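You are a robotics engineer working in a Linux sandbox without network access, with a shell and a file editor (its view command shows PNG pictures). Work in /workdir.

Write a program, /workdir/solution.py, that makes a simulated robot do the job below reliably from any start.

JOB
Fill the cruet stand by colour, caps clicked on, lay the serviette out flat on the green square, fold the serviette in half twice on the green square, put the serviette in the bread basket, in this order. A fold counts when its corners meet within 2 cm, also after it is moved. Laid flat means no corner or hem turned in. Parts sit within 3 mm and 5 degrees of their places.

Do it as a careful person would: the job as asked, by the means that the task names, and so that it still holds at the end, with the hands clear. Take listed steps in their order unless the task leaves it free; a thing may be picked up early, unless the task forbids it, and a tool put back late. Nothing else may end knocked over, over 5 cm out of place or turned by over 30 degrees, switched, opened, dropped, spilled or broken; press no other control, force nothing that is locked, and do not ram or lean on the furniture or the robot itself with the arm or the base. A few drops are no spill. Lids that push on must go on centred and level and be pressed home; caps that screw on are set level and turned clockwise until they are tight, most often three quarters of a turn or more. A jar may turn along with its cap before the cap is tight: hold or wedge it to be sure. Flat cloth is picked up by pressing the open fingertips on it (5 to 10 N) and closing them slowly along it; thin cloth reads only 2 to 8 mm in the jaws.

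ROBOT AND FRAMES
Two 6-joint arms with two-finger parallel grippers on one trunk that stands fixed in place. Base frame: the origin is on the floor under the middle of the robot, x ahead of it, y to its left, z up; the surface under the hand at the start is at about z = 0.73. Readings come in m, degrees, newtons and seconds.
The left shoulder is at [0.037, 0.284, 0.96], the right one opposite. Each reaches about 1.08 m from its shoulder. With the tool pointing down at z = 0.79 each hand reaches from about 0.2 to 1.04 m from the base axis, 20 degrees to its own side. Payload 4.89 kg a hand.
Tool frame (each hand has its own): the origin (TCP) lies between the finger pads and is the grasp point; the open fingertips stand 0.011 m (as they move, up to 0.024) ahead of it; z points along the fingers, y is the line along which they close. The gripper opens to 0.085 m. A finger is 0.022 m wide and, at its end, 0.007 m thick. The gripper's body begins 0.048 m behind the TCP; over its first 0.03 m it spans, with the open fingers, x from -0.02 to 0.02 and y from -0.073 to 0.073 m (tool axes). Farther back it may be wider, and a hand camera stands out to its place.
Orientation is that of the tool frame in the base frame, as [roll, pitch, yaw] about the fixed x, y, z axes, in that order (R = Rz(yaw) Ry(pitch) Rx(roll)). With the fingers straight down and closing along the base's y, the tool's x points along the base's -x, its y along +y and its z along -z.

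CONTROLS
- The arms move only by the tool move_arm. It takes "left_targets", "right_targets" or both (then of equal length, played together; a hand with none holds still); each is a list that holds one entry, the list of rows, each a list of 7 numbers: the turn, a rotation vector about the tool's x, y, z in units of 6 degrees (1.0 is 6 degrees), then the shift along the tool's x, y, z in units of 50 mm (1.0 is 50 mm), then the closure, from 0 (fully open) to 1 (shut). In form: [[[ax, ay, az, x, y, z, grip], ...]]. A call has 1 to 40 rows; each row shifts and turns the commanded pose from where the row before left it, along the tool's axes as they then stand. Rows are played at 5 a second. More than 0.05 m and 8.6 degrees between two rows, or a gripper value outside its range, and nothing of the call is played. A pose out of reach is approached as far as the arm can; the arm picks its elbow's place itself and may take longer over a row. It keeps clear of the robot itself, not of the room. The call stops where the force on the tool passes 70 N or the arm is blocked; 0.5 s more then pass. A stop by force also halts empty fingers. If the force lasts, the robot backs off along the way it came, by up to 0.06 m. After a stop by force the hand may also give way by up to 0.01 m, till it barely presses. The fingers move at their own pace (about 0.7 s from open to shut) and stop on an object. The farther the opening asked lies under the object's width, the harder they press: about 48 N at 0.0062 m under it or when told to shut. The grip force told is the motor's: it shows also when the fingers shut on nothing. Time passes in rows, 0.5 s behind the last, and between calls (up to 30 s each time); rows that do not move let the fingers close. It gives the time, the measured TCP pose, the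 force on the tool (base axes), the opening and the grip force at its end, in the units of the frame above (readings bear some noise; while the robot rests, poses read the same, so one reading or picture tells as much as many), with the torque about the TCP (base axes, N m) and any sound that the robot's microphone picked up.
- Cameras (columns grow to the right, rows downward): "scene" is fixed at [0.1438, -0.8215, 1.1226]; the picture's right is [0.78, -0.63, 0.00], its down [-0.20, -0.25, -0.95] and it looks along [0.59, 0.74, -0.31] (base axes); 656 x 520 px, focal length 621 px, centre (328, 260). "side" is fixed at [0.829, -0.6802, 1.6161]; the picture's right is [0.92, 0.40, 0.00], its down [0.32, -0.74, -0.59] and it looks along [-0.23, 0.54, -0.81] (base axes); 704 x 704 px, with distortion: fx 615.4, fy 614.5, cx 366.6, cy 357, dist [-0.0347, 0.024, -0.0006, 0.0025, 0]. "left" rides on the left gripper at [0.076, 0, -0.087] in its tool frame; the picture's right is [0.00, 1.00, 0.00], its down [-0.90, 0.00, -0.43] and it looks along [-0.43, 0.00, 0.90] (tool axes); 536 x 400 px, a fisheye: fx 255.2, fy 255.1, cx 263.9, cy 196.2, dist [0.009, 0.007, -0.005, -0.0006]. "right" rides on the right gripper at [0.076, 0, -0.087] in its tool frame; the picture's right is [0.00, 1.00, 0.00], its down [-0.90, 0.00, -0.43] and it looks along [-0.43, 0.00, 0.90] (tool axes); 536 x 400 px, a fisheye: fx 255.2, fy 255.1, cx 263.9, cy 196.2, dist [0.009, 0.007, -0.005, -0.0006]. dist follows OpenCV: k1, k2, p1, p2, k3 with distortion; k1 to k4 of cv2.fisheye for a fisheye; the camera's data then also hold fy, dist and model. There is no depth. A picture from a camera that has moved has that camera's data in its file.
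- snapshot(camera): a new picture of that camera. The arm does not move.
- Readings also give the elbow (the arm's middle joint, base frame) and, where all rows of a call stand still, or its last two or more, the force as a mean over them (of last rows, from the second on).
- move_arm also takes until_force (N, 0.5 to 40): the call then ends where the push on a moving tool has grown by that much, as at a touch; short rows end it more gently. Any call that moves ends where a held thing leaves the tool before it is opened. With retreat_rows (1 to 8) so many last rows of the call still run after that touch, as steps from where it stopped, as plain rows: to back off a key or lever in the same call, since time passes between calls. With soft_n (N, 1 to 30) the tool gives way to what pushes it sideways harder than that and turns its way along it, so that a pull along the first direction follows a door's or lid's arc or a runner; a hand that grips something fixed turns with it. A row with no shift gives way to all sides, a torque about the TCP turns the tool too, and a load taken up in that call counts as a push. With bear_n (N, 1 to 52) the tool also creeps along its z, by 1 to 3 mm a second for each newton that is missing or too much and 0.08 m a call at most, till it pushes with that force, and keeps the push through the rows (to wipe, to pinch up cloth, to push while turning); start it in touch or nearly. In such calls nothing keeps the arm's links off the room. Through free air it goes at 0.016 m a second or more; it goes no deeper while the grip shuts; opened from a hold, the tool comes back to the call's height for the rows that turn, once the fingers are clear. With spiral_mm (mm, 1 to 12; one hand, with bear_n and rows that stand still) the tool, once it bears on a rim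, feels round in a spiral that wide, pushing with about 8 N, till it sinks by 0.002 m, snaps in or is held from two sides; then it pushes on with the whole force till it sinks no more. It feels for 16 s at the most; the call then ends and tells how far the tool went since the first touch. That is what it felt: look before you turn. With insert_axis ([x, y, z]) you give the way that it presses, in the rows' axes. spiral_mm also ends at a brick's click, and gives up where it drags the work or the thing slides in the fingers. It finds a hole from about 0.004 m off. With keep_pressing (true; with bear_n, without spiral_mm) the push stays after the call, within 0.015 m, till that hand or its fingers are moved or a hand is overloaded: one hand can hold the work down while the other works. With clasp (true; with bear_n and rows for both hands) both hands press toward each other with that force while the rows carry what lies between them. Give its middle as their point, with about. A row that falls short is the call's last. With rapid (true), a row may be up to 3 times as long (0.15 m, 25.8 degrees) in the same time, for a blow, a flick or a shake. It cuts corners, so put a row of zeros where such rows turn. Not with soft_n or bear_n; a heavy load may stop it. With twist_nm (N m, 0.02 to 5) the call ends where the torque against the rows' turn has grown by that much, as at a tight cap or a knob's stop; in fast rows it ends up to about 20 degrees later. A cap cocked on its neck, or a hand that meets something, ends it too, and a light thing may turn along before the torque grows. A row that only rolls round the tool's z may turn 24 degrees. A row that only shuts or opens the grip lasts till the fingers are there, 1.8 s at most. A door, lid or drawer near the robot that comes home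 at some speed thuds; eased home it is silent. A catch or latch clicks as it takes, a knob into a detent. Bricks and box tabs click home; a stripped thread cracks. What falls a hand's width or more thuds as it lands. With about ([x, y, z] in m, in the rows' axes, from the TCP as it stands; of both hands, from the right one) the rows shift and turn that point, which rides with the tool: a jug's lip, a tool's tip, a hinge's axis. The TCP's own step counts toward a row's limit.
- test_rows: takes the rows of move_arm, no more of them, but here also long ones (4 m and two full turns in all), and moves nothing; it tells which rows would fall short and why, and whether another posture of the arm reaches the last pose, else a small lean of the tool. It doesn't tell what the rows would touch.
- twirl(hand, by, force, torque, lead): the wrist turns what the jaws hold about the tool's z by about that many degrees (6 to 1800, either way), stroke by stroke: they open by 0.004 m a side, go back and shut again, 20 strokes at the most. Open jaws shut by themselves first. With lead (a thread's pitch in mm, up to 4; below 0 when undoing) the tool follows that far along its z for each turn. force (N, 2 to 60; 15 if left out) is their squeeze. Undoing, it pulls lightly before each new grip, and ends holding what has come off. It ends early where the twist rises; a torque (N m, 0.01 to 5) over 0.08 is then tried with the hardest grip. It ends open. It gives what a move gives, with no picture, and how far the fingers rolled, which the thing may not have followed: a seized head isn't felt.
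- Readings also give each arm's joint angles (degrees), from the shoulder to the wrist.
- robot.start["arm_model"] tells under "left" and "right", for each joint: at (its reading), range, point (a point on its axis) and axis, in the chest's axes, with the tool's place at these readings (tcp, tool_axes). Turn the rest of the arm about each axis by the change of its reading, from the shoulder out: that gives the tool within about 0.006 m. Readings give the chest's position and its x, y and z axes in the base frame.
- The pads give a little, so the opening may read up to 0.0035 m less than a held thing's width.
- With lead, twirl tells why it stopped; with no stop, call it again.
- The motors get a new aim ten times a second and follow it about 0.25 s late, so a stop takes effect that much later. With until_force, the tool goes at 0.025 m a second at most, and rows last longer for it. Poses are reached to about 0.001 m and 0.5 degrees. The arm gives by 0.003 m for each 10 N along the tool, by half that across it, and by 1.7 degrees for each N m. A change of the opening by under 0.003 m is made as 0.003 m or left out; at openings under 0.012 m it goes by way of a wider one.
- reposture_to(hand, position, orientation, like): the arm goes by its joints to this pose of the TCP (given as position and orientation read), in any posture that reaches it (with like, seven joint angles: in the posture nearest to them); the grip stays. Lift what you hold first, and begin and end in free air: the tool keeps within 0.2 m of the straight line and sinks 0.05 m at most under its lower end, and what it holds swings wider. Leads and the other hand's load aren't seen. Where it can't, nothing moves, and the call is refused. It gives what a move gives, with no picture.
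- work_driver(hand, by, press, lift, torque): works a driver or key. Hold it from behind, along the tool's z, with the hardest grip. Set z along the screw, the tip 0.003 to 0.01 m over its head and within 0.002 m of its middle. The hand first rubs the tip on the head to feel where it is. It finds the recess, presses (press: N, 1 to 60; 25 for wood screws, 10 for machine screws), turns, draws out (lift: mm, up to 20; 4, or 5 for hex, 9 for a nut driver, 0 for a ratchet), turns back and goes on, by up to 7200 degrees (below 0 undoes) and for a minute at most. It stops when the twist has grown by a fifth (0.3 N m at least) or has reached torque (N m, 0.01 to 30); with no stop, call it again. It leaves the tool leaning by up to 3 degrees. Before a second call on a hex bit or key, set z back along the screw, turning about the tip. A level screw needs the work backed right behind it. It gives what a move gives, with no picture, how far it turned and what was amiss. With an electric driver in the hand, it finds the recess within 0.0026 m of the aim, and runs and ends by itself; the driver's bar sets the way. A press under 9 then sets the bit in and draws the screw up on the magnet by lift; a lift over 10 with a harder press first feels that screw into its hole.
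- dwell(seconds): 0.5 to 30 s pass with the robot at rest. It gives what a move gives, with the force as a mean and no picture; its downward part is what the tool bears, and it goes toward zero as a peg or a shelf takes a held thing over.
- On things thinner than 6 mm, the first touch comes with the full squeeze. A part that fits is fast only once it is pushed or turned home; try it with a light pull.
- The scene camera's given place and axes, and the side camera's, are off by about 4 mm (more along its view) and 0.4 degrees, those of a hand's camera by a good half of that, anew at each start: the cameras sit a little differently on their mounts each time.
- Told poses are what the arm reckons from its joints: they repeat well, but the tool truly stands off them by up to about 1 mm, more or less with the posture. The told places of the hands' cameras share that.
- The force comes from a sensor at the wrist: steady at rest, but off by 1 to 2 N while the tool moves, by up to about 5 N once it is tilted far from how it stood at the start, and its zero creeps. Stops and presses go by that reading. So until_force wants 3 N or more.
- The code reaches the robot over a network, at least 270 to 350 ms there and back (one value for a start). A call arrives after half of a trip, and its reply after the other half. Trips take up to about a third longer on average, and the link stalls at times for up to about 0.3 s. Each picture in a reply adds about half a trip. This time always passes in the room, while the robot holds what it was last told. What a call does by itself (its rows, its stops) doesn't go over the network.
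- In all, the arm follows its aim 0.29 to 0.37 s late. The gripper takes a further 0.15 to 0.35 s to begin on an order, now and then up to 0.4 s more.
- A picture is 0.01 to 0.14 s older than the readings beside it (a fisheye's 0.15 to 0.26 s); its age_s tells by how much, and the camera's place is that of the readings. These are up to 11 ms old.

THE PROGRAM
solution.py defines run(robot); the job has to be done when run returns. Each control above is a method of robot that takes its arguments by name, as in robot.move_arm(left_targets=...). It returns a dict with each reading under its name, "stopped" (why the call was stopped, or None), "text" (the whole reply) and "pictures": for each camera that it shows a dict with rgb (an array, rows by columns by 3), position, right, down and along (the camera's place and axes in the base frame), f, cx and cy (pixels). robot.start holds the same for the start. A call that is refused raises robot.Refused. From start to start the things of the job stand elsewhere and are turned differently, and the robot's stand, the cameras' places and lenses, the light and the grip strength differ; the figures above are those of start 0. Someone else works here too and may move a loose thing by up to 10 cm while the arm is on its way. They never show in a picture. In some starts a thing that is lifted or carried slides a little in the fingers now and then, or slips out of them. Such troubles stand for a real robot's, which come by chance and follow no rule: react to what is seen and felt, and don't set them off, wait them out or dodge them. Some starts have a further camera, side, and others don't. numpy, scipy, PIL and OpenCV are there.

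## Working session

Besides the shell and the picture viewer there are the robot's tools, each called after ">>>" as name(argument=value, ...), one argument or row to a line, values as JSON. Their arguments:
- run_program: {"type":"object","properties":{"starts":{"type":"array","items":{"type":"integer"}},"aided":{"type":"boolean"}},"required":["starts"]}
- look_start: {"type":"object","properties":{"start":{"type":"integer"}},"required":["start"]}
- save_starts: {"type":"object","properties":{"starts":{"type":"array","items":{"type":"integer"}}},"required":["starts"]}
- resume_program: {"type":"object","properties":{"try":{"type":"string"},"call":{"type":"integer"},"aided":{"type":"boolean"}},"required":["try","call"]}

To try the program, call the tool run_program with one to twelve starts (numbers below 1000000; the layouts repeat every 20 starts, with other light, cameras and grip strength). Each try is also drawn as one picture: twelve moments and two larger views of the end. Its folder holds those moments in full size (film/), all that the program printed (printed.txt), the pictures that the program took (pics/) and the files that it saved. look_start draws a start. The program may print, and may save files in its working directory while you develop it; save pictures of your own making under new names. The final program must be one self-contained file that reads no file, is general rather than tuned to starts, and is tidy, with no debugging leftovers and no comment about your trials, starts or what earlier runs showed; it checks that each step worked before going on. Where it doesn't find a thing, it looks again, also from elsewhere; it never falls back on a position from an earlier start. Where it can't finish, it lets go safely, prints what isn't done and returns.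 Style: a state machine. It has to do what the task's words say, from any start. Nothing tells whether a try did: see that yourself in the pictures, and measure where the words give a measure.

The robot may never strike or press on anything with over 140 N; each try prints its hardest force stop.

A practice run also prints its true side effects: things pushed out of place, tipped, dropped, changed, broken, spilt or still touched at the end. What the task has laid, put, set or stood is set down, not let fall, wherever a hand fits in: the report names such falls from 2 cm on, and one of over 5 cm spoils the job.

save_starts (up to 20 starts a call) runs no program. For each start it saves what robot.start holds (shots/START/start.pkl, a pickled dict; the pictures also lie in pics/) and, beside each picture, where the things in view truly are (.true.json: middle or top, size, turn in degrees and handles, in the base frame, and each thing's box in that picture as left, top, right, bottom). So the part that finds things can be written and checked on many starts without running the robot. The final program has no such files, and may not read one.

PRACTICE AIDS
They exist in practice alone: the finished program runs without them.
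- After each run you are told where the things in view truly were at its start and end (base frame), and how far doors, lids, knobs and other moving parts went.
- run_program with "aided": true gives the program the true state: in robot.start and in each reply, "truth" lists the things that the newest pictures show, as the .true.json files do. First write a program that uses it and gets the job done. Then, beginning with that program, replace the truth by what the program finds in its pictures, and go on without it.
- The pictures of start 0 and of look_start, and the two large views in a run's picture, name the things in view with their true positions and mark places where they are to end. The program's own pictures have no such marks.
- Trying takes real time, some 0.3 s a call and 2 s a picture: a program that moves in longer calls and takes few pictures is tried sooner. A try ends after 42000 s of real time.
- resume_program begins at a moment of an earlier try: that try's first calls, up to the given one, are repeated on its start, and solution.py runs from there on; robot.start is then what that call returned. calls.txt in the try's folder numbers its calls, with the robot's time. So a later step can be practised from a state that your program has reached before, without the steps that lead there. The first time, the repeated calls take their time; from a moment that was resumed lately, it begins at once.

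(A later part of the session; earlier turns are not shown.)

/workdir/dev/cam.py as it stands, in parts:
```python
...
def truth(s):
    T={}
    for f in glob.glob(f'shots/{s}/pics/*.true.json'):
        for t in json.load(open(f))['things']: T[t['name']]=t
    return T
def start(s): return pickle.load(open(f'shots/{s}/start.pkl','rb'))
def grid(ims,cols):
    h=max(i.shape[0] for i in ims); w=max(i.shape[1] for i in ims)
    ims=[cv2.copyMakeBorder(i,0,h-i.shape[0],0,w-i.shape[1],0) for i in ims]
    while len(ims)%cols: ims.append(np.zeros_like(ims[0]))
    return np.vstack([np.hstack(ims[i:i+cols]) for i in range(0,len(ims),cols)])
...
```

View /workdir/start0/pics/000_side.png

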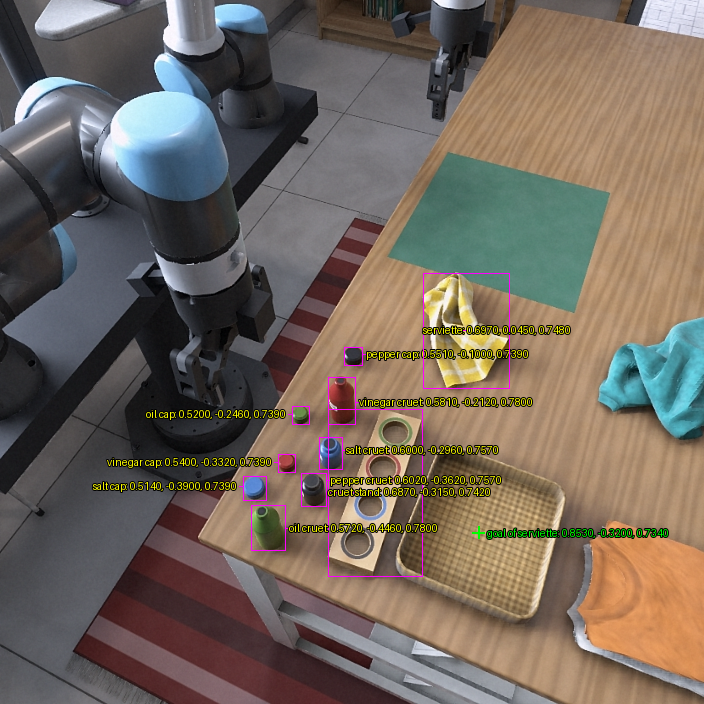

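View /workdir/runs/004_start9/film.png

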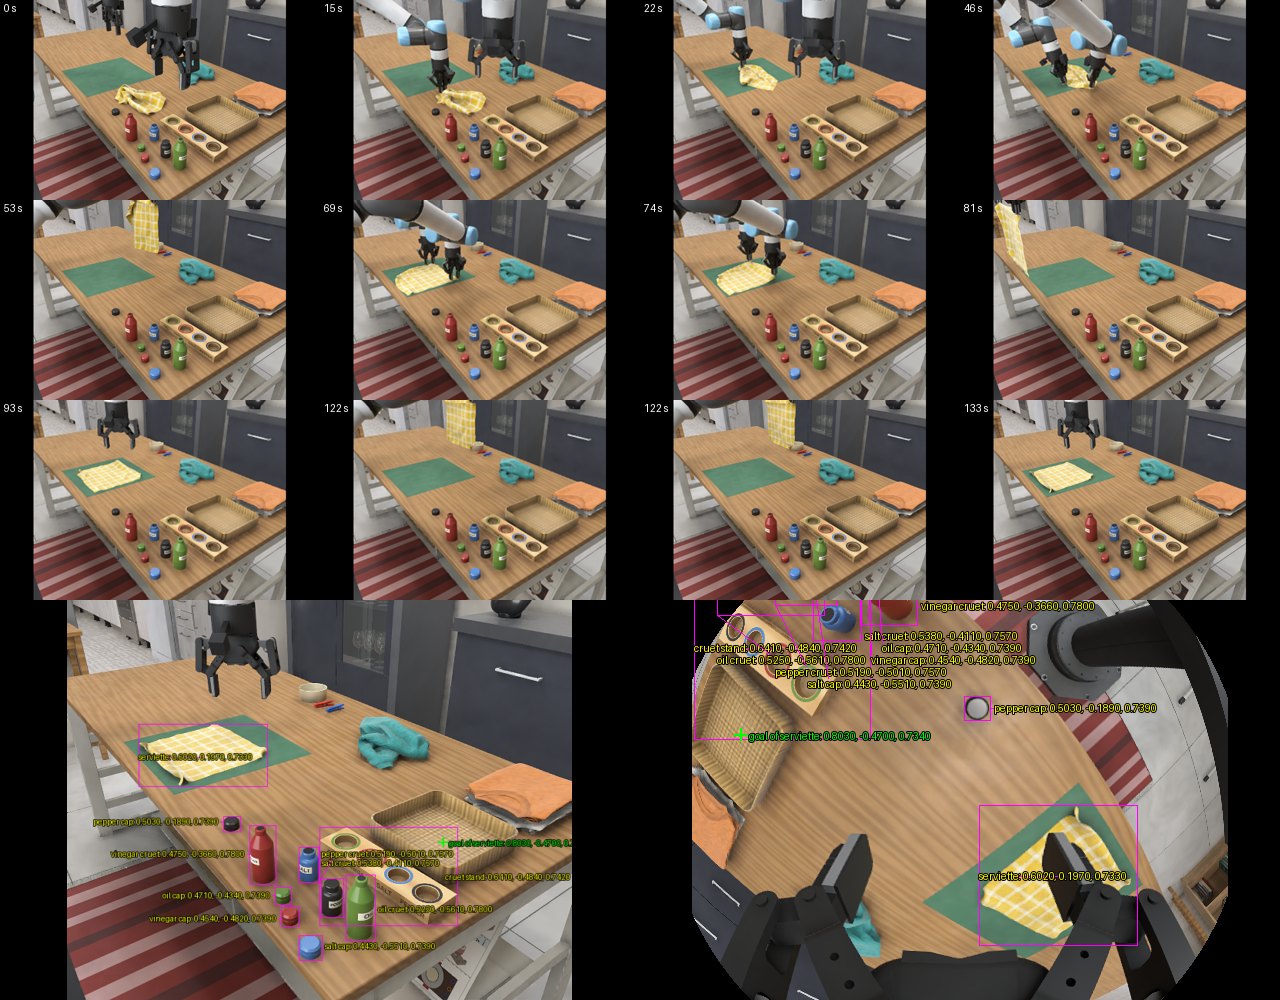

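```bash
cd /workdir; cut -c1-260 runs/004_start9/printed.txt | head -70
```

```text
VARIANT {'drag': 'high', 'mode': 'perp', 'w': 0.032, 'f2': 'one', 'carry': 'edge2'}
#1 t6 c2.5 mv   L[0.6934, -0.1416, 0.9945] F[0.2, -0.1, 0.3] w0.0853 R[0.5497, -0.5017, 1.0007] F[0.2, -0.7, 1.2] w0.0853
#2 t9 c2.5 snapshot {'camera': 'left'} 
LOOK heap area 0.0299 0.35 0.781 [[0.628, -0.069, 0.731], [0.547, -0.125, 0.731], [0.613, -0.278, 0.731], [0.719, -0.163, 0.731]]
#3 t30 c7.0 mv   L[0.6089, -0.0539, 0.7608] F[0.4, -0.4, 1.0] w0.0305
#4 t164 c15.2 mv {'bear_n': 7}  L[0.6088, -0.0542, 0.7567] F[-1.1, 1.3, 7.2] w0.0085
#5 t196 c17.2 mv   L[0.6084, -0.054, 0.7846] F[0.1, 0.5, -0.3] w0.0015
PINCH {'left': 0.0015}
#6 t255 c22.4 mv   L[0.6705, 0.2906, 0.763] F[-0.4, -1.0, 4.5] w0.0015
#7 t280 c24.7 mv   L[0.6705, 0.2911, 0.7619] F[0.8, 0.1, 0.3] w0.0295
#8 t299 c28.5 mv   L[0.7322, 0.1111, 1.0744] F[0.3, 0.3, 0.1] w0.0853 R[0.5504, -0.249, 0.9999] F[0.6, 0.0, 0.2] w0.0853
#9 t303 c28.5 snapshot {'camera': 'left'} 
LOOK r0 area 0.0423 0.49 0.764 [[0.666, 0.259, 0.732], [0.613, 0.108, 0.731], [0.659, -0.056, 0.731], [0.634, 0.167, 0.733]]
tuck [0.044 0.054 0.003 0.106] sides [0.16  0.17  0.224 0.097]
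left corner [0.56204653 0.08977024] spot [0.585 0.09 ] yaw -56 lean [  8. -12.]
right corner [ 0.65954649 -0.05272977] spot [ 0.67  -0.027] yaw 124 lean [-8. 12.]
#10 t323 c32.9 mv   L[0.5809, 0.0959, 0.7612] F[0.3, 0.0, 1.0] w0.0305 R[0.6733, -0.0312, 0.7614] F[0.7, 0.2, 0.2] w0.03
#11 t488 c45.9 mv {'bear_n': 7}  L[0.5824, 0.0937, 0.757] F[-0.5, -0.3, 6.5] w0.002 R[0.6728, -0.0293, 0.7575] F[0.4, 0.6, 6.5] w0.002
#12 t509 c47.3 mv   L[0.5815, 0.0945, 0.7842] F[0.9, 0.3, -0.5] w0.0015 R[0.6728, -0.0298, 0.7839] F[-0.1, 0.3, 0.3] w0.002
PINCH {'left': 0.0015, 'right': 0.002}
#13 t554 c50.9 mv   L[0.8496, 0.1944, 1.1158] F[0.1, -0.8, 0.5] w0.0015 R[0.8473, 0.0423, 1.1169] F[0.5, 0.2, 0.8] w0.002
#14 t577 c52.8 mv {'until_force': 3.5} stopped in row 5 (right hand): touch L[0.8502, 0.2077, 1.1162] F[0.4, -2.0, -0.1] w0.0015 R[0.8471, 0.0287, 1.117] F[-0.4, 1.7, 0.9] w0.002
#15 t585 c52.8 snapshot {'camera': 'scene'} 
STRETCH N 0.155 L 0.254 [[0.856, 0.27, 0.836], [0.81, 0.2, 1.053], [0.846, 0.026, 1.076], [0.859, 0.019, 0.855]]
#16 t645 c57.8 mv   L[0.4997, 0.2041, 0.7605] F[0.9, -0.2, 1.1] w0.0015 R[0.5002, 0.0363, 0.7594] F[-0.5, -0.3, 1.0] w0.002
#17 t675 c60.3 mv   L[0.4997, 0.2039, 0.76] F[1.1, -0.5, 0.6] w0.0295 R[0.5001, 0.0356, 0.7594] F[-0.7, 0.3, 0.3] w0.03
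#18 t696 c64.0 mv   L[0.6949, 0.1198, 1.0734] F[0.6, 0.1, -0.5] w0.0848 R[0.5506, -0.2405, 0.9991] F[-0.3, 0.6, 0.5] w0.0853
#19 t699 c64.0 snapshot {'camera': 'left'} 
LOOK r1 area 0.0751 0.85 0.752 [[0.743, 0.325, 0.731], [0.523, 0.222, 0.73], [0.469, 0.022, 0.731], [0.751, 0.036, 0.731]]
tuck [0.003 0.033 0.004 0.001] sides [0.243 0.207 0.282 0.289]
left corner [0.74024999 0.32325   ] spot [0.721 0.311] yaw -88 lean [0. 0.]
right corner [0.75075001 0.03525   ] spot [0.728 0.046] yaw 92 lean [0. 0.]
#20 t719 c68.7 mv   L[0.7199, 0.3116, 0.758] F[0.7, -0.2, 0.3] w0.0325 R[0.7288, 0.0456, 0.7576] F[0.4, 0.2, 0.6] w0.0315
#21 t766 c73.1 mv {'bear_n': 7}  L[0.7201, 0.3113, 0.7553] F[-0.6, -0.5, 6.4] w0.0015 R[0.7289, 0.0459, 0.7552] F[1.0, 0.5, 7.1] w0.0013
#22 t780 c74.5 mv   L[0.7197, 0.3116, 0.782] F[-0.2, -0.4, -0.4] w0.0015 R[0.7286, 0.0456, 0.7825] F[0.0, 0.5, -1.2] w0.0013
PINCH {'left': 0.0015, 'right': 0.0013}
#23 t828 c79.0 mv   L[0.4101, 0.3142, 1.1162] F[1.1, -0.3, -0.1] w0.0015 R[0.4104, 0.0457, 1.1161] F[0.4, 0.0, 0.3] w0.0013
#24 t844 c80.7 mv {'until_force': 3.5} stopped in row 4 (left hand): touch L[0.4103, 0.3219, 1.117] F[0.6, -2.2, 0.3] w0.0015 R[0.411, 0.0373, 1.1165] F[0.4, 2.1, 0.9] w0.0013
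#25 t850 c80.7 snapshot {'camera': 'scene'} 
STRETCH F 0.266 L 0.26 [[0.409, 0.328, 1.081], [0.4, 0.31, 0.86], [0.409, 0.043, 0.83], [0.422, 0.066, 1.081]]
#26 t902 c86.5 mv   L[0.7697, 0.3206, 0.7601] F[0.5, -0.8, 4.1] w0.0015 R[0.769, 0.0408, 0.7597] F[0.1, 0.7, 0.4] w0.0013
#27 t928 c89.4 mv   L[0.7696, 0.3207, 0.7596] F[0.3, -0.1, 0.7] w0.0295 R[0.7683, 0.0408, 0.7601] F[-0.2, 0.1, 1.0] w0.0305
#28 t946 c93.2 mv   L[0.7045, 0.1801, 1.0727] F[0.5, 0.6, -0.1] w0.0848 R[0.5504, -0.1799, 0.9992] F[0.4, 0.3, 0.9] w0.0853
#29 t949 c93.2 snapshot {'camera': 'left'} 
LOOK r2 area 0.0799 0.91 0.755 [[0.762, 0.328, 0.731], [0.528, 0.299, 0.749], [0.506, 0.031, 0.731], [0.76, 0.075, 0.731]]
tuck [0.005 0.003 0.003 0.03 ] sides [0.236 0.269 0.258 0.253]
left corner [0.52824998 0.30225   ] spot [0.551 0.292] yaw -94 lean [0. 0.]
right corner [0.50875002 0.03225   ] spot [0.533 0.044] yaw 86 lean [0. 0.]
#30 t963 c97.8 mv   L[0.5499, 0.2923, 0.76] F[0.2, -0.1, 0.3] w0.032 R[0.5325, 0.0444, 0.7583] F[0.2, 0.2, 0.9] w0.032
#31 t1141 c114.9 mv {'bear_n': 7}  L[0.5502, 0.2922, 0.7557] F[0.7, -0.1, 1.8] w0.002 R[0.5326, 0.0444, 0.7554] F[0.0, -1.3, 9.3] w0.002
#32 t1163 c116.3 mv   L[0.5499, 0.2921, 0.7831] F[0.6, -0.2, -0.3] w0.002 R[0.5326, 0.0444, 0.7817] F[0.3, 0.3, 0.0] w0.002
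PINCH {'left': 0.002, 'right': 0.002}
#33 t1210 c120.0 mv   L[0.8499, 0.3061, 1.1167] F[0.5, -0.4, -0.2] w0.002 R[0.8478, 0.0485, 1.1176] F[0.3, -0.4, 1.0] w0.002
#34 t1230 c121.7 mv {'until_force': 3.5} stopped in row 4 (right hand): touch L[0.85, 0.3129, 1.1164] F[0.6, -1.8, 0.5] w0.002 R[0.8472, 0.0412, 1.1166] F[0.1, 1.8, 0.8] w0.002
#35 t1236 c121.7 snapshot {'camera': 'scene'} 
STRETCH N 0.247 L 0.228 [[0.875, 0.335, 0.862], [0.85, 0.298, 1.111], [0.844, 0.046, 1.078], [0.837, 0.073, 0.874]]
#36 t1302 c126.7 mv   L[0.5, 0.3086, 0.7604] F[0.9, 0.0, 0.8] w0.002 R[0.5002, 0.0499, 0.7614] F[0.3, -0.1, 1.0] w0.002
#37 t1324 c128.7 mv   L[0.5, 0.3085, 0.7605] F[1.0, -0.3, 0.7] w0.03 R[0.5004, 0.0499, 0.7615] F[-0.1, 0.1, 1.0] w0.03
#38 t1347 c132.5 mv   L[0.6954, 0.1794, 1.0735] F[0.3, -0.1, 0.1] w0.0853 R[0.5507, -0.1795, 0.9993] F[0.7, 0.2, 0.3] w0.0853
#39 t1350 c132.5 snapshot {'camera': 'left'} 
LOOK r3 area 0.0754 0.85 0.756 [[0.731, 0.358, 0.731], [0.479, 0.295, 0.751], [0.487, 0.044, 0.731], [0.732, 0.093, 0.731]]
tuck [0.003 0.004 0.003 0.02 ] sides [0.26  0.251 0.25  0.265]
```

```bash
cd /workdir; ls runs/004_start9 runs/004_start9/pics runs/004_start9/film; cat dev/show.py; cat dev/looks.py; python3 - <<'E'
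import cv2,glob,numpy as np
ims=[cv2.imread(f) for f in sorted(glob.glob('runs/004_start9/look_*r[123].png'))]
ims=[cv2.resize(i[50:350,50:350],None,fx=2,fy=2,interpolation=cv2.INTER_CUBIC) for i in ims]
sc=[cv2.imread(f) for f in sorted(glob.glob('runs/004_start9/pics/*scene.png'))]
print(len(sc))
sc=[cv2.resize(i[0:200,0:400],(600,300),interpolation=cv2.INTER_CUBIC) for i in sc[-3:]]
cv2.imwrite('/tmp/a.png',np.vstack([np.hstack(ims),np.hstack(sc)]))
E
```

```text
runs/004_start9:
calls.txt
film
film.png
look_01_heap.png
look_02_r0.png
look_03_r1.png
look_04_r2.png
look_05_r3.png
pics
printed.txt
solution.py

runs/004_start9/film:
00_0s.png
01_15s.png
02_22s.png
03_46s.png
04_53s.png
05_69s.png
06_74s.png
07_81s.png
08_93s.png
09_122s.png
10_122s.png
11_133s.png

runs/004_start9/pics:
000_left.json
000_left.png
000_right.json
000_right.png
000_scene.json
000_scene.png
000_side.json
000_side.png
002_left.json
002_left.png
013_left.json
013_left.png
021_scene.json
021_scene.png
026_left.json
026_left.png
035_scene.json
035_scene.png
041_left.json
041_left.png
049_scene.json
049_scene.png
054_left.json
054_left.png
import sys; sys.path.insert(0,'/workdir/dev')
from cam import *
import os
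cols=int(sys.argv[1]); sc=float(sys.argv[2]); ims=[]
for f in sys.argv[3:]:
    im=cv2.imread(f); im=cv2.resize(im,None,fx=sc,fy=sc,interpolation=cv2.INTER_AREA if sc<1 else cv2.INTER_CUBIC)
    cv2.putText(im,'/'.join(f.split('/')[1:]).replace('pics/','').replace('start','s')[:-4],(5,18),0,0.55,(0,255,255),2); ims.append(im)
cv2.imwrite('/tmp/a.png',grid(ims,cols))
import sys; sys.path.insert(0,'/workdir/dev')
from cam import *
run=sys.argv[1]; sc=float(sys.argv[2]); pat=sys.argv[3]; ss=sys.argv[4:]; rows=[]
for s in ss:
    ims=[cv2.resize(cv2.imread(f),None,fx=sc,fy=sc,interpolation=cv2.INTER_AREA) for f in sorted(glob.glob(f'runs/{run}_start{s}/look_{pat}.png'))]
    if ims: cv2.putText(ims[0],s,(5,22),0,0.8,(255,255,0),2); rows.append(grid(ims,len(ims)))
cv2.imwrite('/tmp/a.png',grid(rows,1))
4
```

View /tmp/a.png

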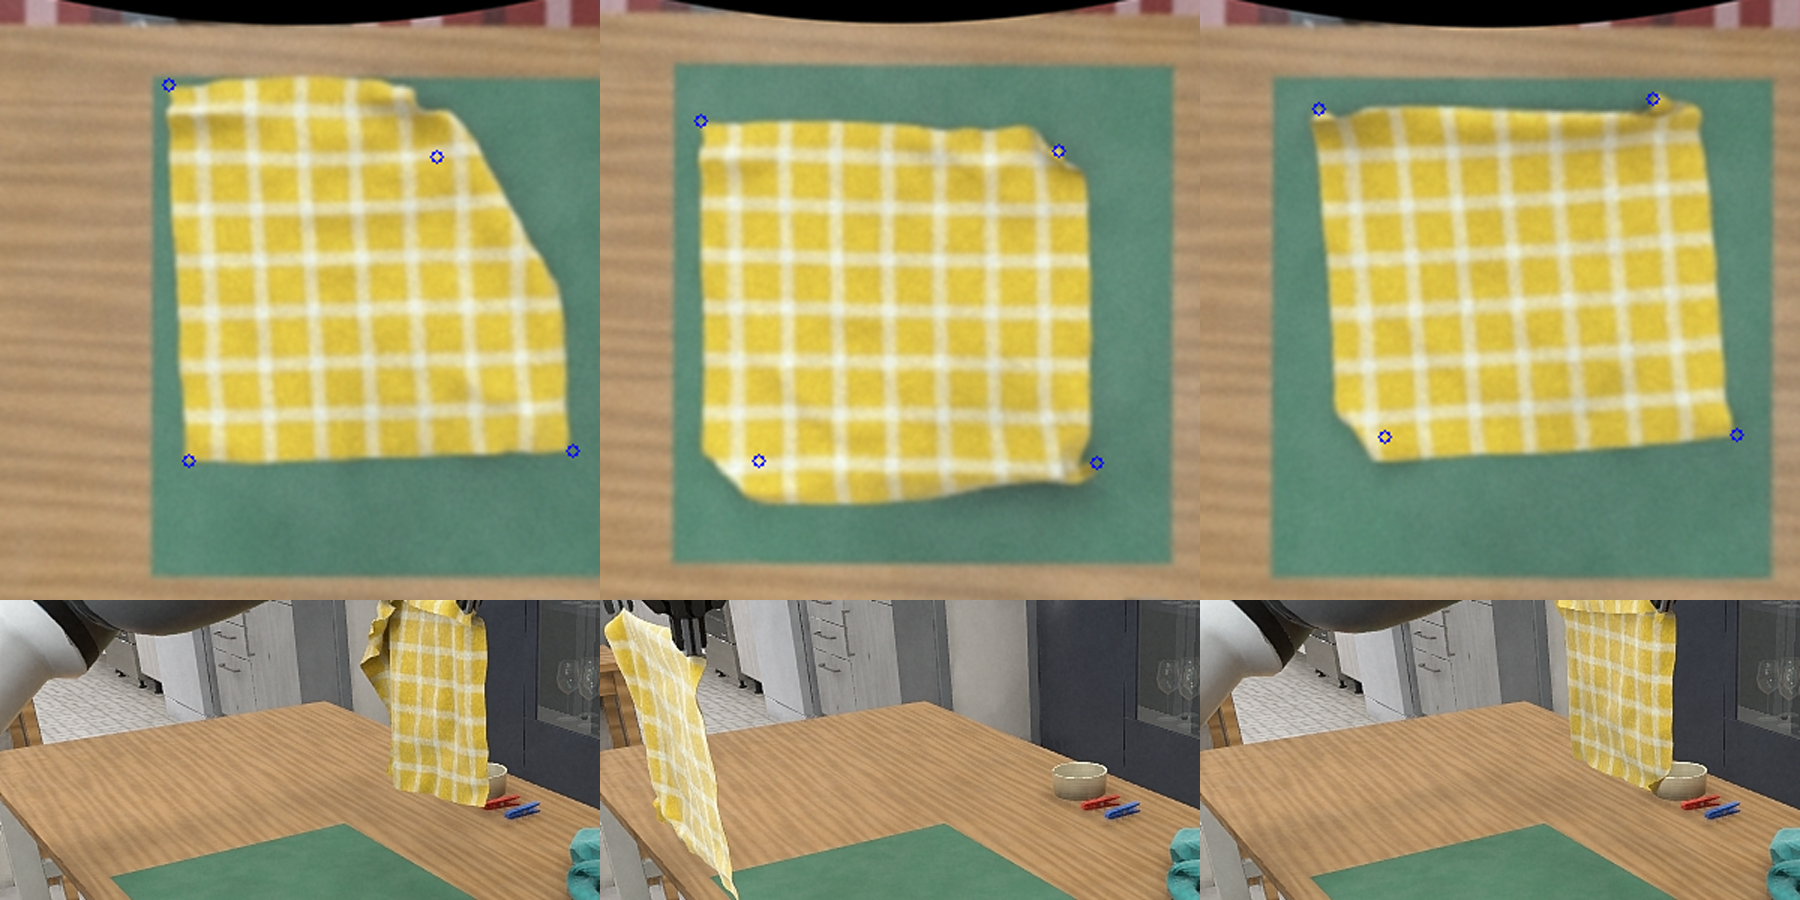

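```bash
cd /workdir; python3 - <<'E'
import cv2,glob,numpy as np,sys
sys.path.insert(0,'dev')
from cam import *
ims=[]
for s in (5,7,8,11,3,4):
    for f in sorted(glob.glob(f'runs/004_start{s}/look_*r[23].png')):
        i=cv2.imread(f); i=cv2.resize(i[50:350,50:350],None,fx=1.5,fy=1.5,interpolation=cv2.INTER_CUBIC); cv2.putText(i,f'{s} {f[-6:-4]}',(5,20),0,0.7,(0,0,255),2); ims.append(i)
cv2.imwrite('/tmp/a.png',grid(ims,4))
E
grep -h "LOOK r[23]\|STRETCH" runs/004_start{5,7}/printed.txt
```

```text
STRETCH F 0.145 L 0.257 [[0.466, 0.298, 0.914], [0.489, 0.173, 0.833], [0.486, 0.046, 1.003], [0.463, 0.23, 1.015]]
LOOK r2 area 0.0548 0.65 0.762 [[0.656, 0.288, 0.731], [0.548, 0.184, 0.731], [0.744, 0.083, 0.731], [0.746, 0.227, 0.731]]
STRETCH N 0.215 L 0.244 [[0.846, 0.273, 1.039], [0.842, 0.048, 1.077], [0.841, 0.062, 0.846], [0.874, 0.313, 0.851]]
LOOK r3 area 0.0711 0.84 0.753 [[0.593, 0.296, 0.731], [0.521, 0.049, 0.731], [0.803, 0.056, 0.731], [0.779, 0.345, 0.731]]
STRETCH F 0.137 L 0.29 [[0.442, 0.264, 0.8], [0.427, 0.066, 0.844], [0.486, 0.072, 1.076], [0.463, 0.293, 1.037]]
LOOK r2 area 0.0801 0.91 0.754 [[0.482, 0.236, 0.731], [0.511, -0.052, 0.74], [0.783, -0.002, 0.731], [0.742, 0.245, 0.731]]
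LOOK r3 area 0.0800 0.9 0.754 [[0.484, 0.236, 0.731], [0.509, -0.051, 0.739], [0.782, -0.002, 0.731], [0.742, 0.245, 0.731]]
```

View /tmp/a.png

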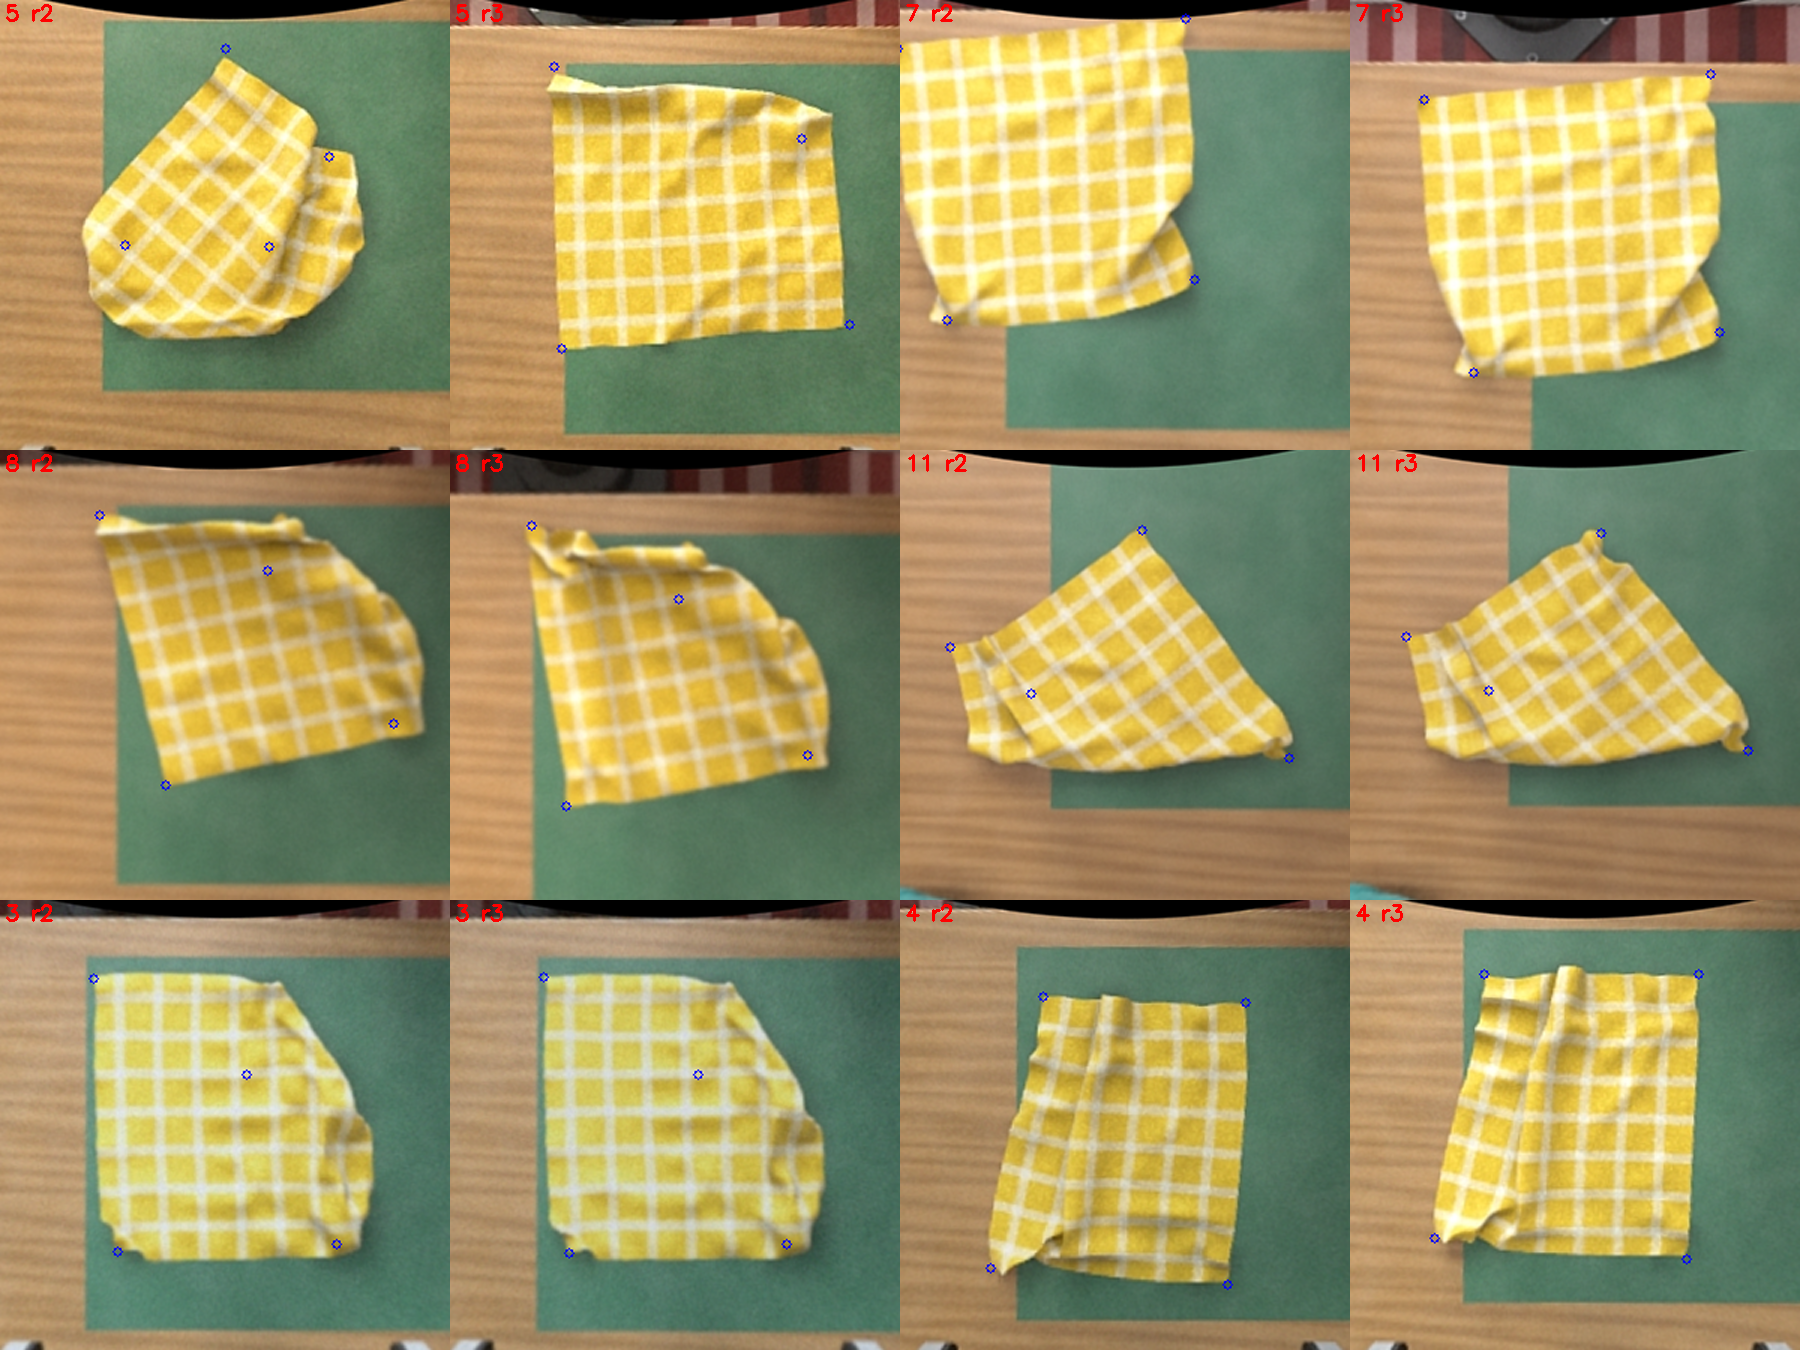

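```bash
cd /workdir; python3 - <<'E'
import cv2,glob,numpy as np,sys
sys.path.insert(0,'dev')
from cam import *
ims=[]
for f in sorted(glob.glob('runs/004_start*/pics/*scene.png')):
    if '000_' in f: continue
    i=cv2.imread(f); h=cv2.cvtColor(i,cv2.COLOR_BGR2HSV)
    m=((h[...,0]>20)&(h[...,0]<32)&(h[...,1]>130)&(h[...,2]>120)).astype(np.uint8); m=cv2.morphologyEx(m,cv2.MORPH_CLOSE,np.ones((7,7)))
    n,lab,st,c=cv2.connectedComponentsWithStats(m)
    if n<2: continue
    k=1+np.argmax(st[1:,4]); x,y,w,hh,_=st[k]
    x0=int(np.clip(x+w/2-70,0,i.shape[1]-140)); y0=int(np.clip(y+hh/2-100,0,i.shape[0]-200))
    j=cv2.resize(i[y0:y0+200,x0:x0+140],None,fx=2.2,fy=2.2,interpolation=cv2.INTER_CUBIC); cv2.putText(j,f.split('start')[1].replace('pics/','')[:-10],(5,430),0,0.7,(0,0,255),2); ims.append(j)
print(len(ims))
cv2.imwrite('/tmp/a.png',grid(ims[:18],6))
E
```

```text
15
```

View /tmp/a.png

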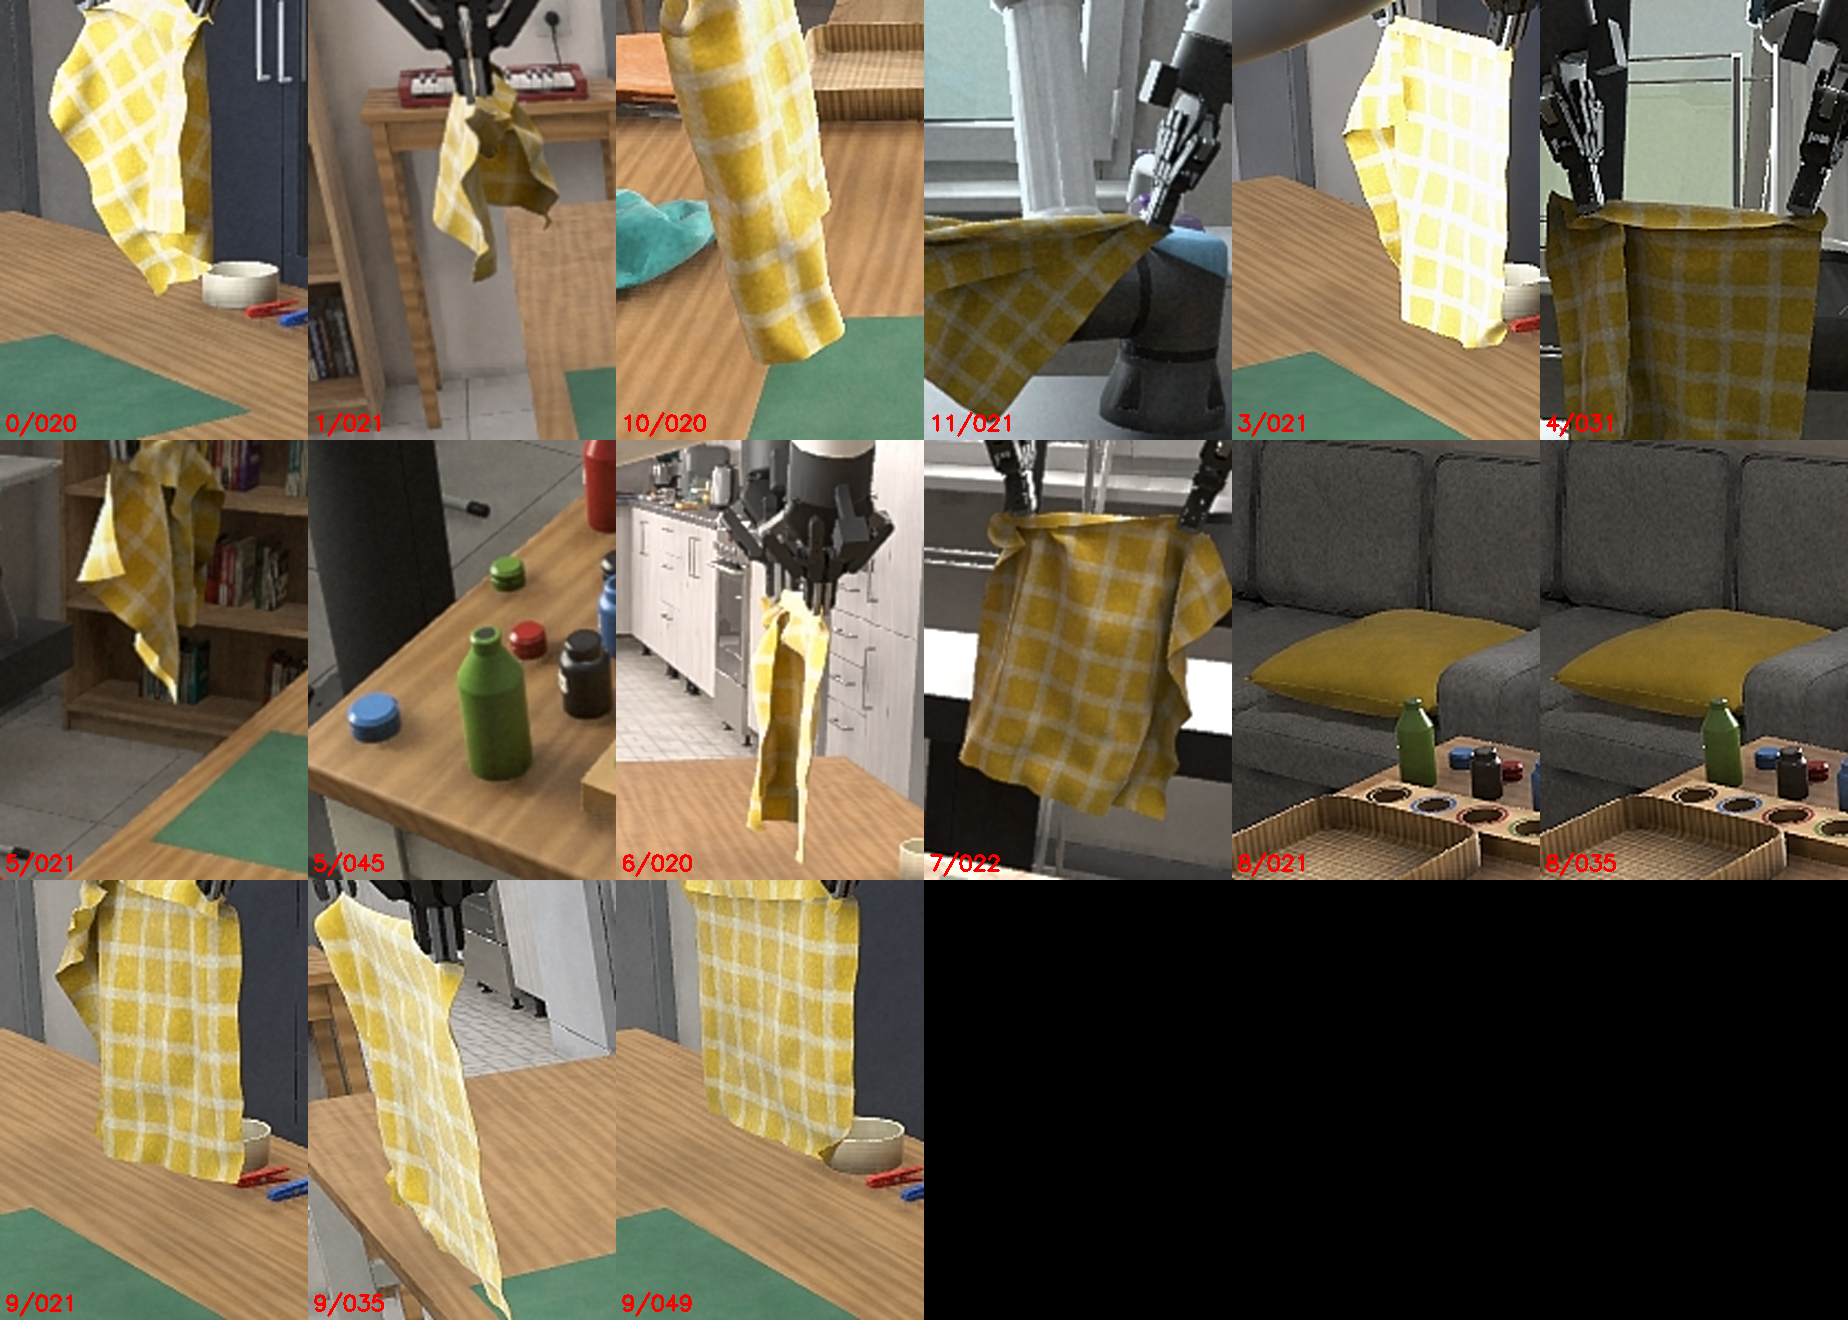

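```bash
cd /workdir; cat runs/004_start9/calls.txt | sed -n '17,21p;27,30p;38,41p' | cut -c1-150; cat dev/fake.py; python3 - <<'E'
import sys; sys.path.insert(0,'dev')
from cam import *
for s in range(20):
    T=truth(s); print(s,T['green square']['top'][:2],T['basket']['top'][:2],T['basket'].get('yaw'),T['serviette']['centre'][:2], start(s)['chest position'])
E
```

```text
17 60.3 s move_arm
18 64.0 s move_arm
19 64.4 s snapshot
20 68.7 s move_arm
21 73.1 s move_arm
27 89.4 s move_arm
28 93.2 s move_arm
29 93.5 s snapshot
30 97.8 s move_arm
38 132.5 s move_arm
39 132.8 s snapshot
"""Kinematic stand-in for catching coding errors before a real try."""
import sys; sys.path.insert(0,'/workdir/dev'); sys.path.insert(0,'/workdir')
from cam import *
from scipy.spatial.transform import Rotation as Rot
class Fake:
    class Refused(Exception): pass
    def __init__(s,k):
        s.start=start(k); s.start['truth']=list(truth(k).values()); s.rep=dict(s.start); s.k=k
        s.T={h:(np.array(s.start[h+'_position']),Rot.from_euler('xyz',s.start[h+'_orientation'],degrees=True).as_matrix()) for h in('left','right')}
    def move_arm(s,**k):
        s.rep=dict(s.rep,stopped=None,text='')
        for h in('left','right'):
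            if h+'_targets' in k:
                rows=k[h+'_targets'][0]; assert 1<=len(rows)<=40; p,R=s.T[h]
                for r in rows:
                    assert np.linalg.norm(r[:3])*6<=8.6 and np.linalg.norm(r[3:6])<=1.0 and 0<=r[6]<=1,r
                    p=p+R@np.array(r[3:6])*0.05; R=R@Rot.from_rotvec(np.array(r[:3])*6,degrees=True).as_matrix()
                s.T[h]=(p,R); s.rep[h+'_position']=p.round(4).tolist(); s.rep[h+'_orientation']=Rot.from_matrix(R).as_euler('xyz',degrees=True).tolist(); s.rep[h+'_grip_width']=max(0.085*(1-r[6]),0.0016)
        return s.rep
    def snapshot(s,camera): return dict(s.rep,pictures={camera:s.start['pictures'][camera]},text='')
0 [0.7, 0.35] [0.853, -0.32] -90.0 [0.697, 0.045] [0.0001, -0.0, 0.96]
1 [0.7, 0.3] [0.853, -0.37] -90.0 [0.671, -0.053] [0.0001, 0.0, 0.9598]
2 [0.7, 0.15] [0.853, -0.52] -90.0 [0.698, -0.195] [-0.0, -0.0, 0.96]
3 [0.6, 0.3] [0.753, -0.37] -90.0 [0.564, -0.033] [-0.0002, 0.0001, 0.9599]
4 [0.6, 0.3] [0.753, -0.37] -90.0 [0.513, -0.049] [-0.0001, 0.0001, 0.9602]
5 [0.7, 0.25] [0.853, -0.42] -90.0 [0.655, -0.082] [0.0001, 0.0002, 0.9601]
6 [0.6, 0.25] [0.753, -0.428] -91.0 [0.571, -0.112] [0.0002, 0.0002, 0.9598]
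7 [0.7, 0.25] [0.853, -0.42] -90.0 [0.677, -0.117] [-0.0001, 0.0001, 0.9601]
8 [0.6, 0.3] [0.753, -0.37] -90.0 [0.583, -0.019] [-0.0, -0.0001, 0.9599]
9 [0.65, 0.2] [0.803, -0.47] -90.0 [0.629, -0.142] [0.0, 0.0, 0.96]
10 [0.7, 0.25] [0.852, -0.431] -90.0 [0.666, -0.072] [0.0, -0.0001, 0.9598]
11 [0.65, 0.25] [0.803, -0.42] -90.0 [0.633, -0.05] [0.0001, -0.0001, 0.9597]
12 [0.7, 0.25] [0.853, -0.42] -90.0 [0.613, -0.109] [0.0001, 0.0001, 0.96]
13 [0.7, 0.3] [0.852, -0.261] -91.0 [0.657, -0.065] [0.0001, -0.0, 0.9599]
14 [0.65, 0.25] [0.803, -0.42] -90.0 [0.581, -0.085] [0.0001, -0.0, 0.9599]
15 [0.6, 0.3] [0.748, -0.366] -93.0 [0.549, -0.018] [-0.0, -0.0, 0.96]
16 [0.6, 0.2] [0.738, -0.437] -96.0 [0.564, -0.155] [0.0002, 0.0002, 0.96]
17 [0.6, 0.25] [0.753, -0.42] -90.0 [0.564, -0.082] [-0.0001, 0.0, 0.96]
18 [0.6, 0.35] [0.753, -0.32] -90.0 [0.571, -0.003] [-0.0001, 0.0, 0.9601]
19 [0.6, 0.25] [0.744, -0.415] -90.0 [0.59, -0.09] [-0.0001, -0.0, 0.96]
```

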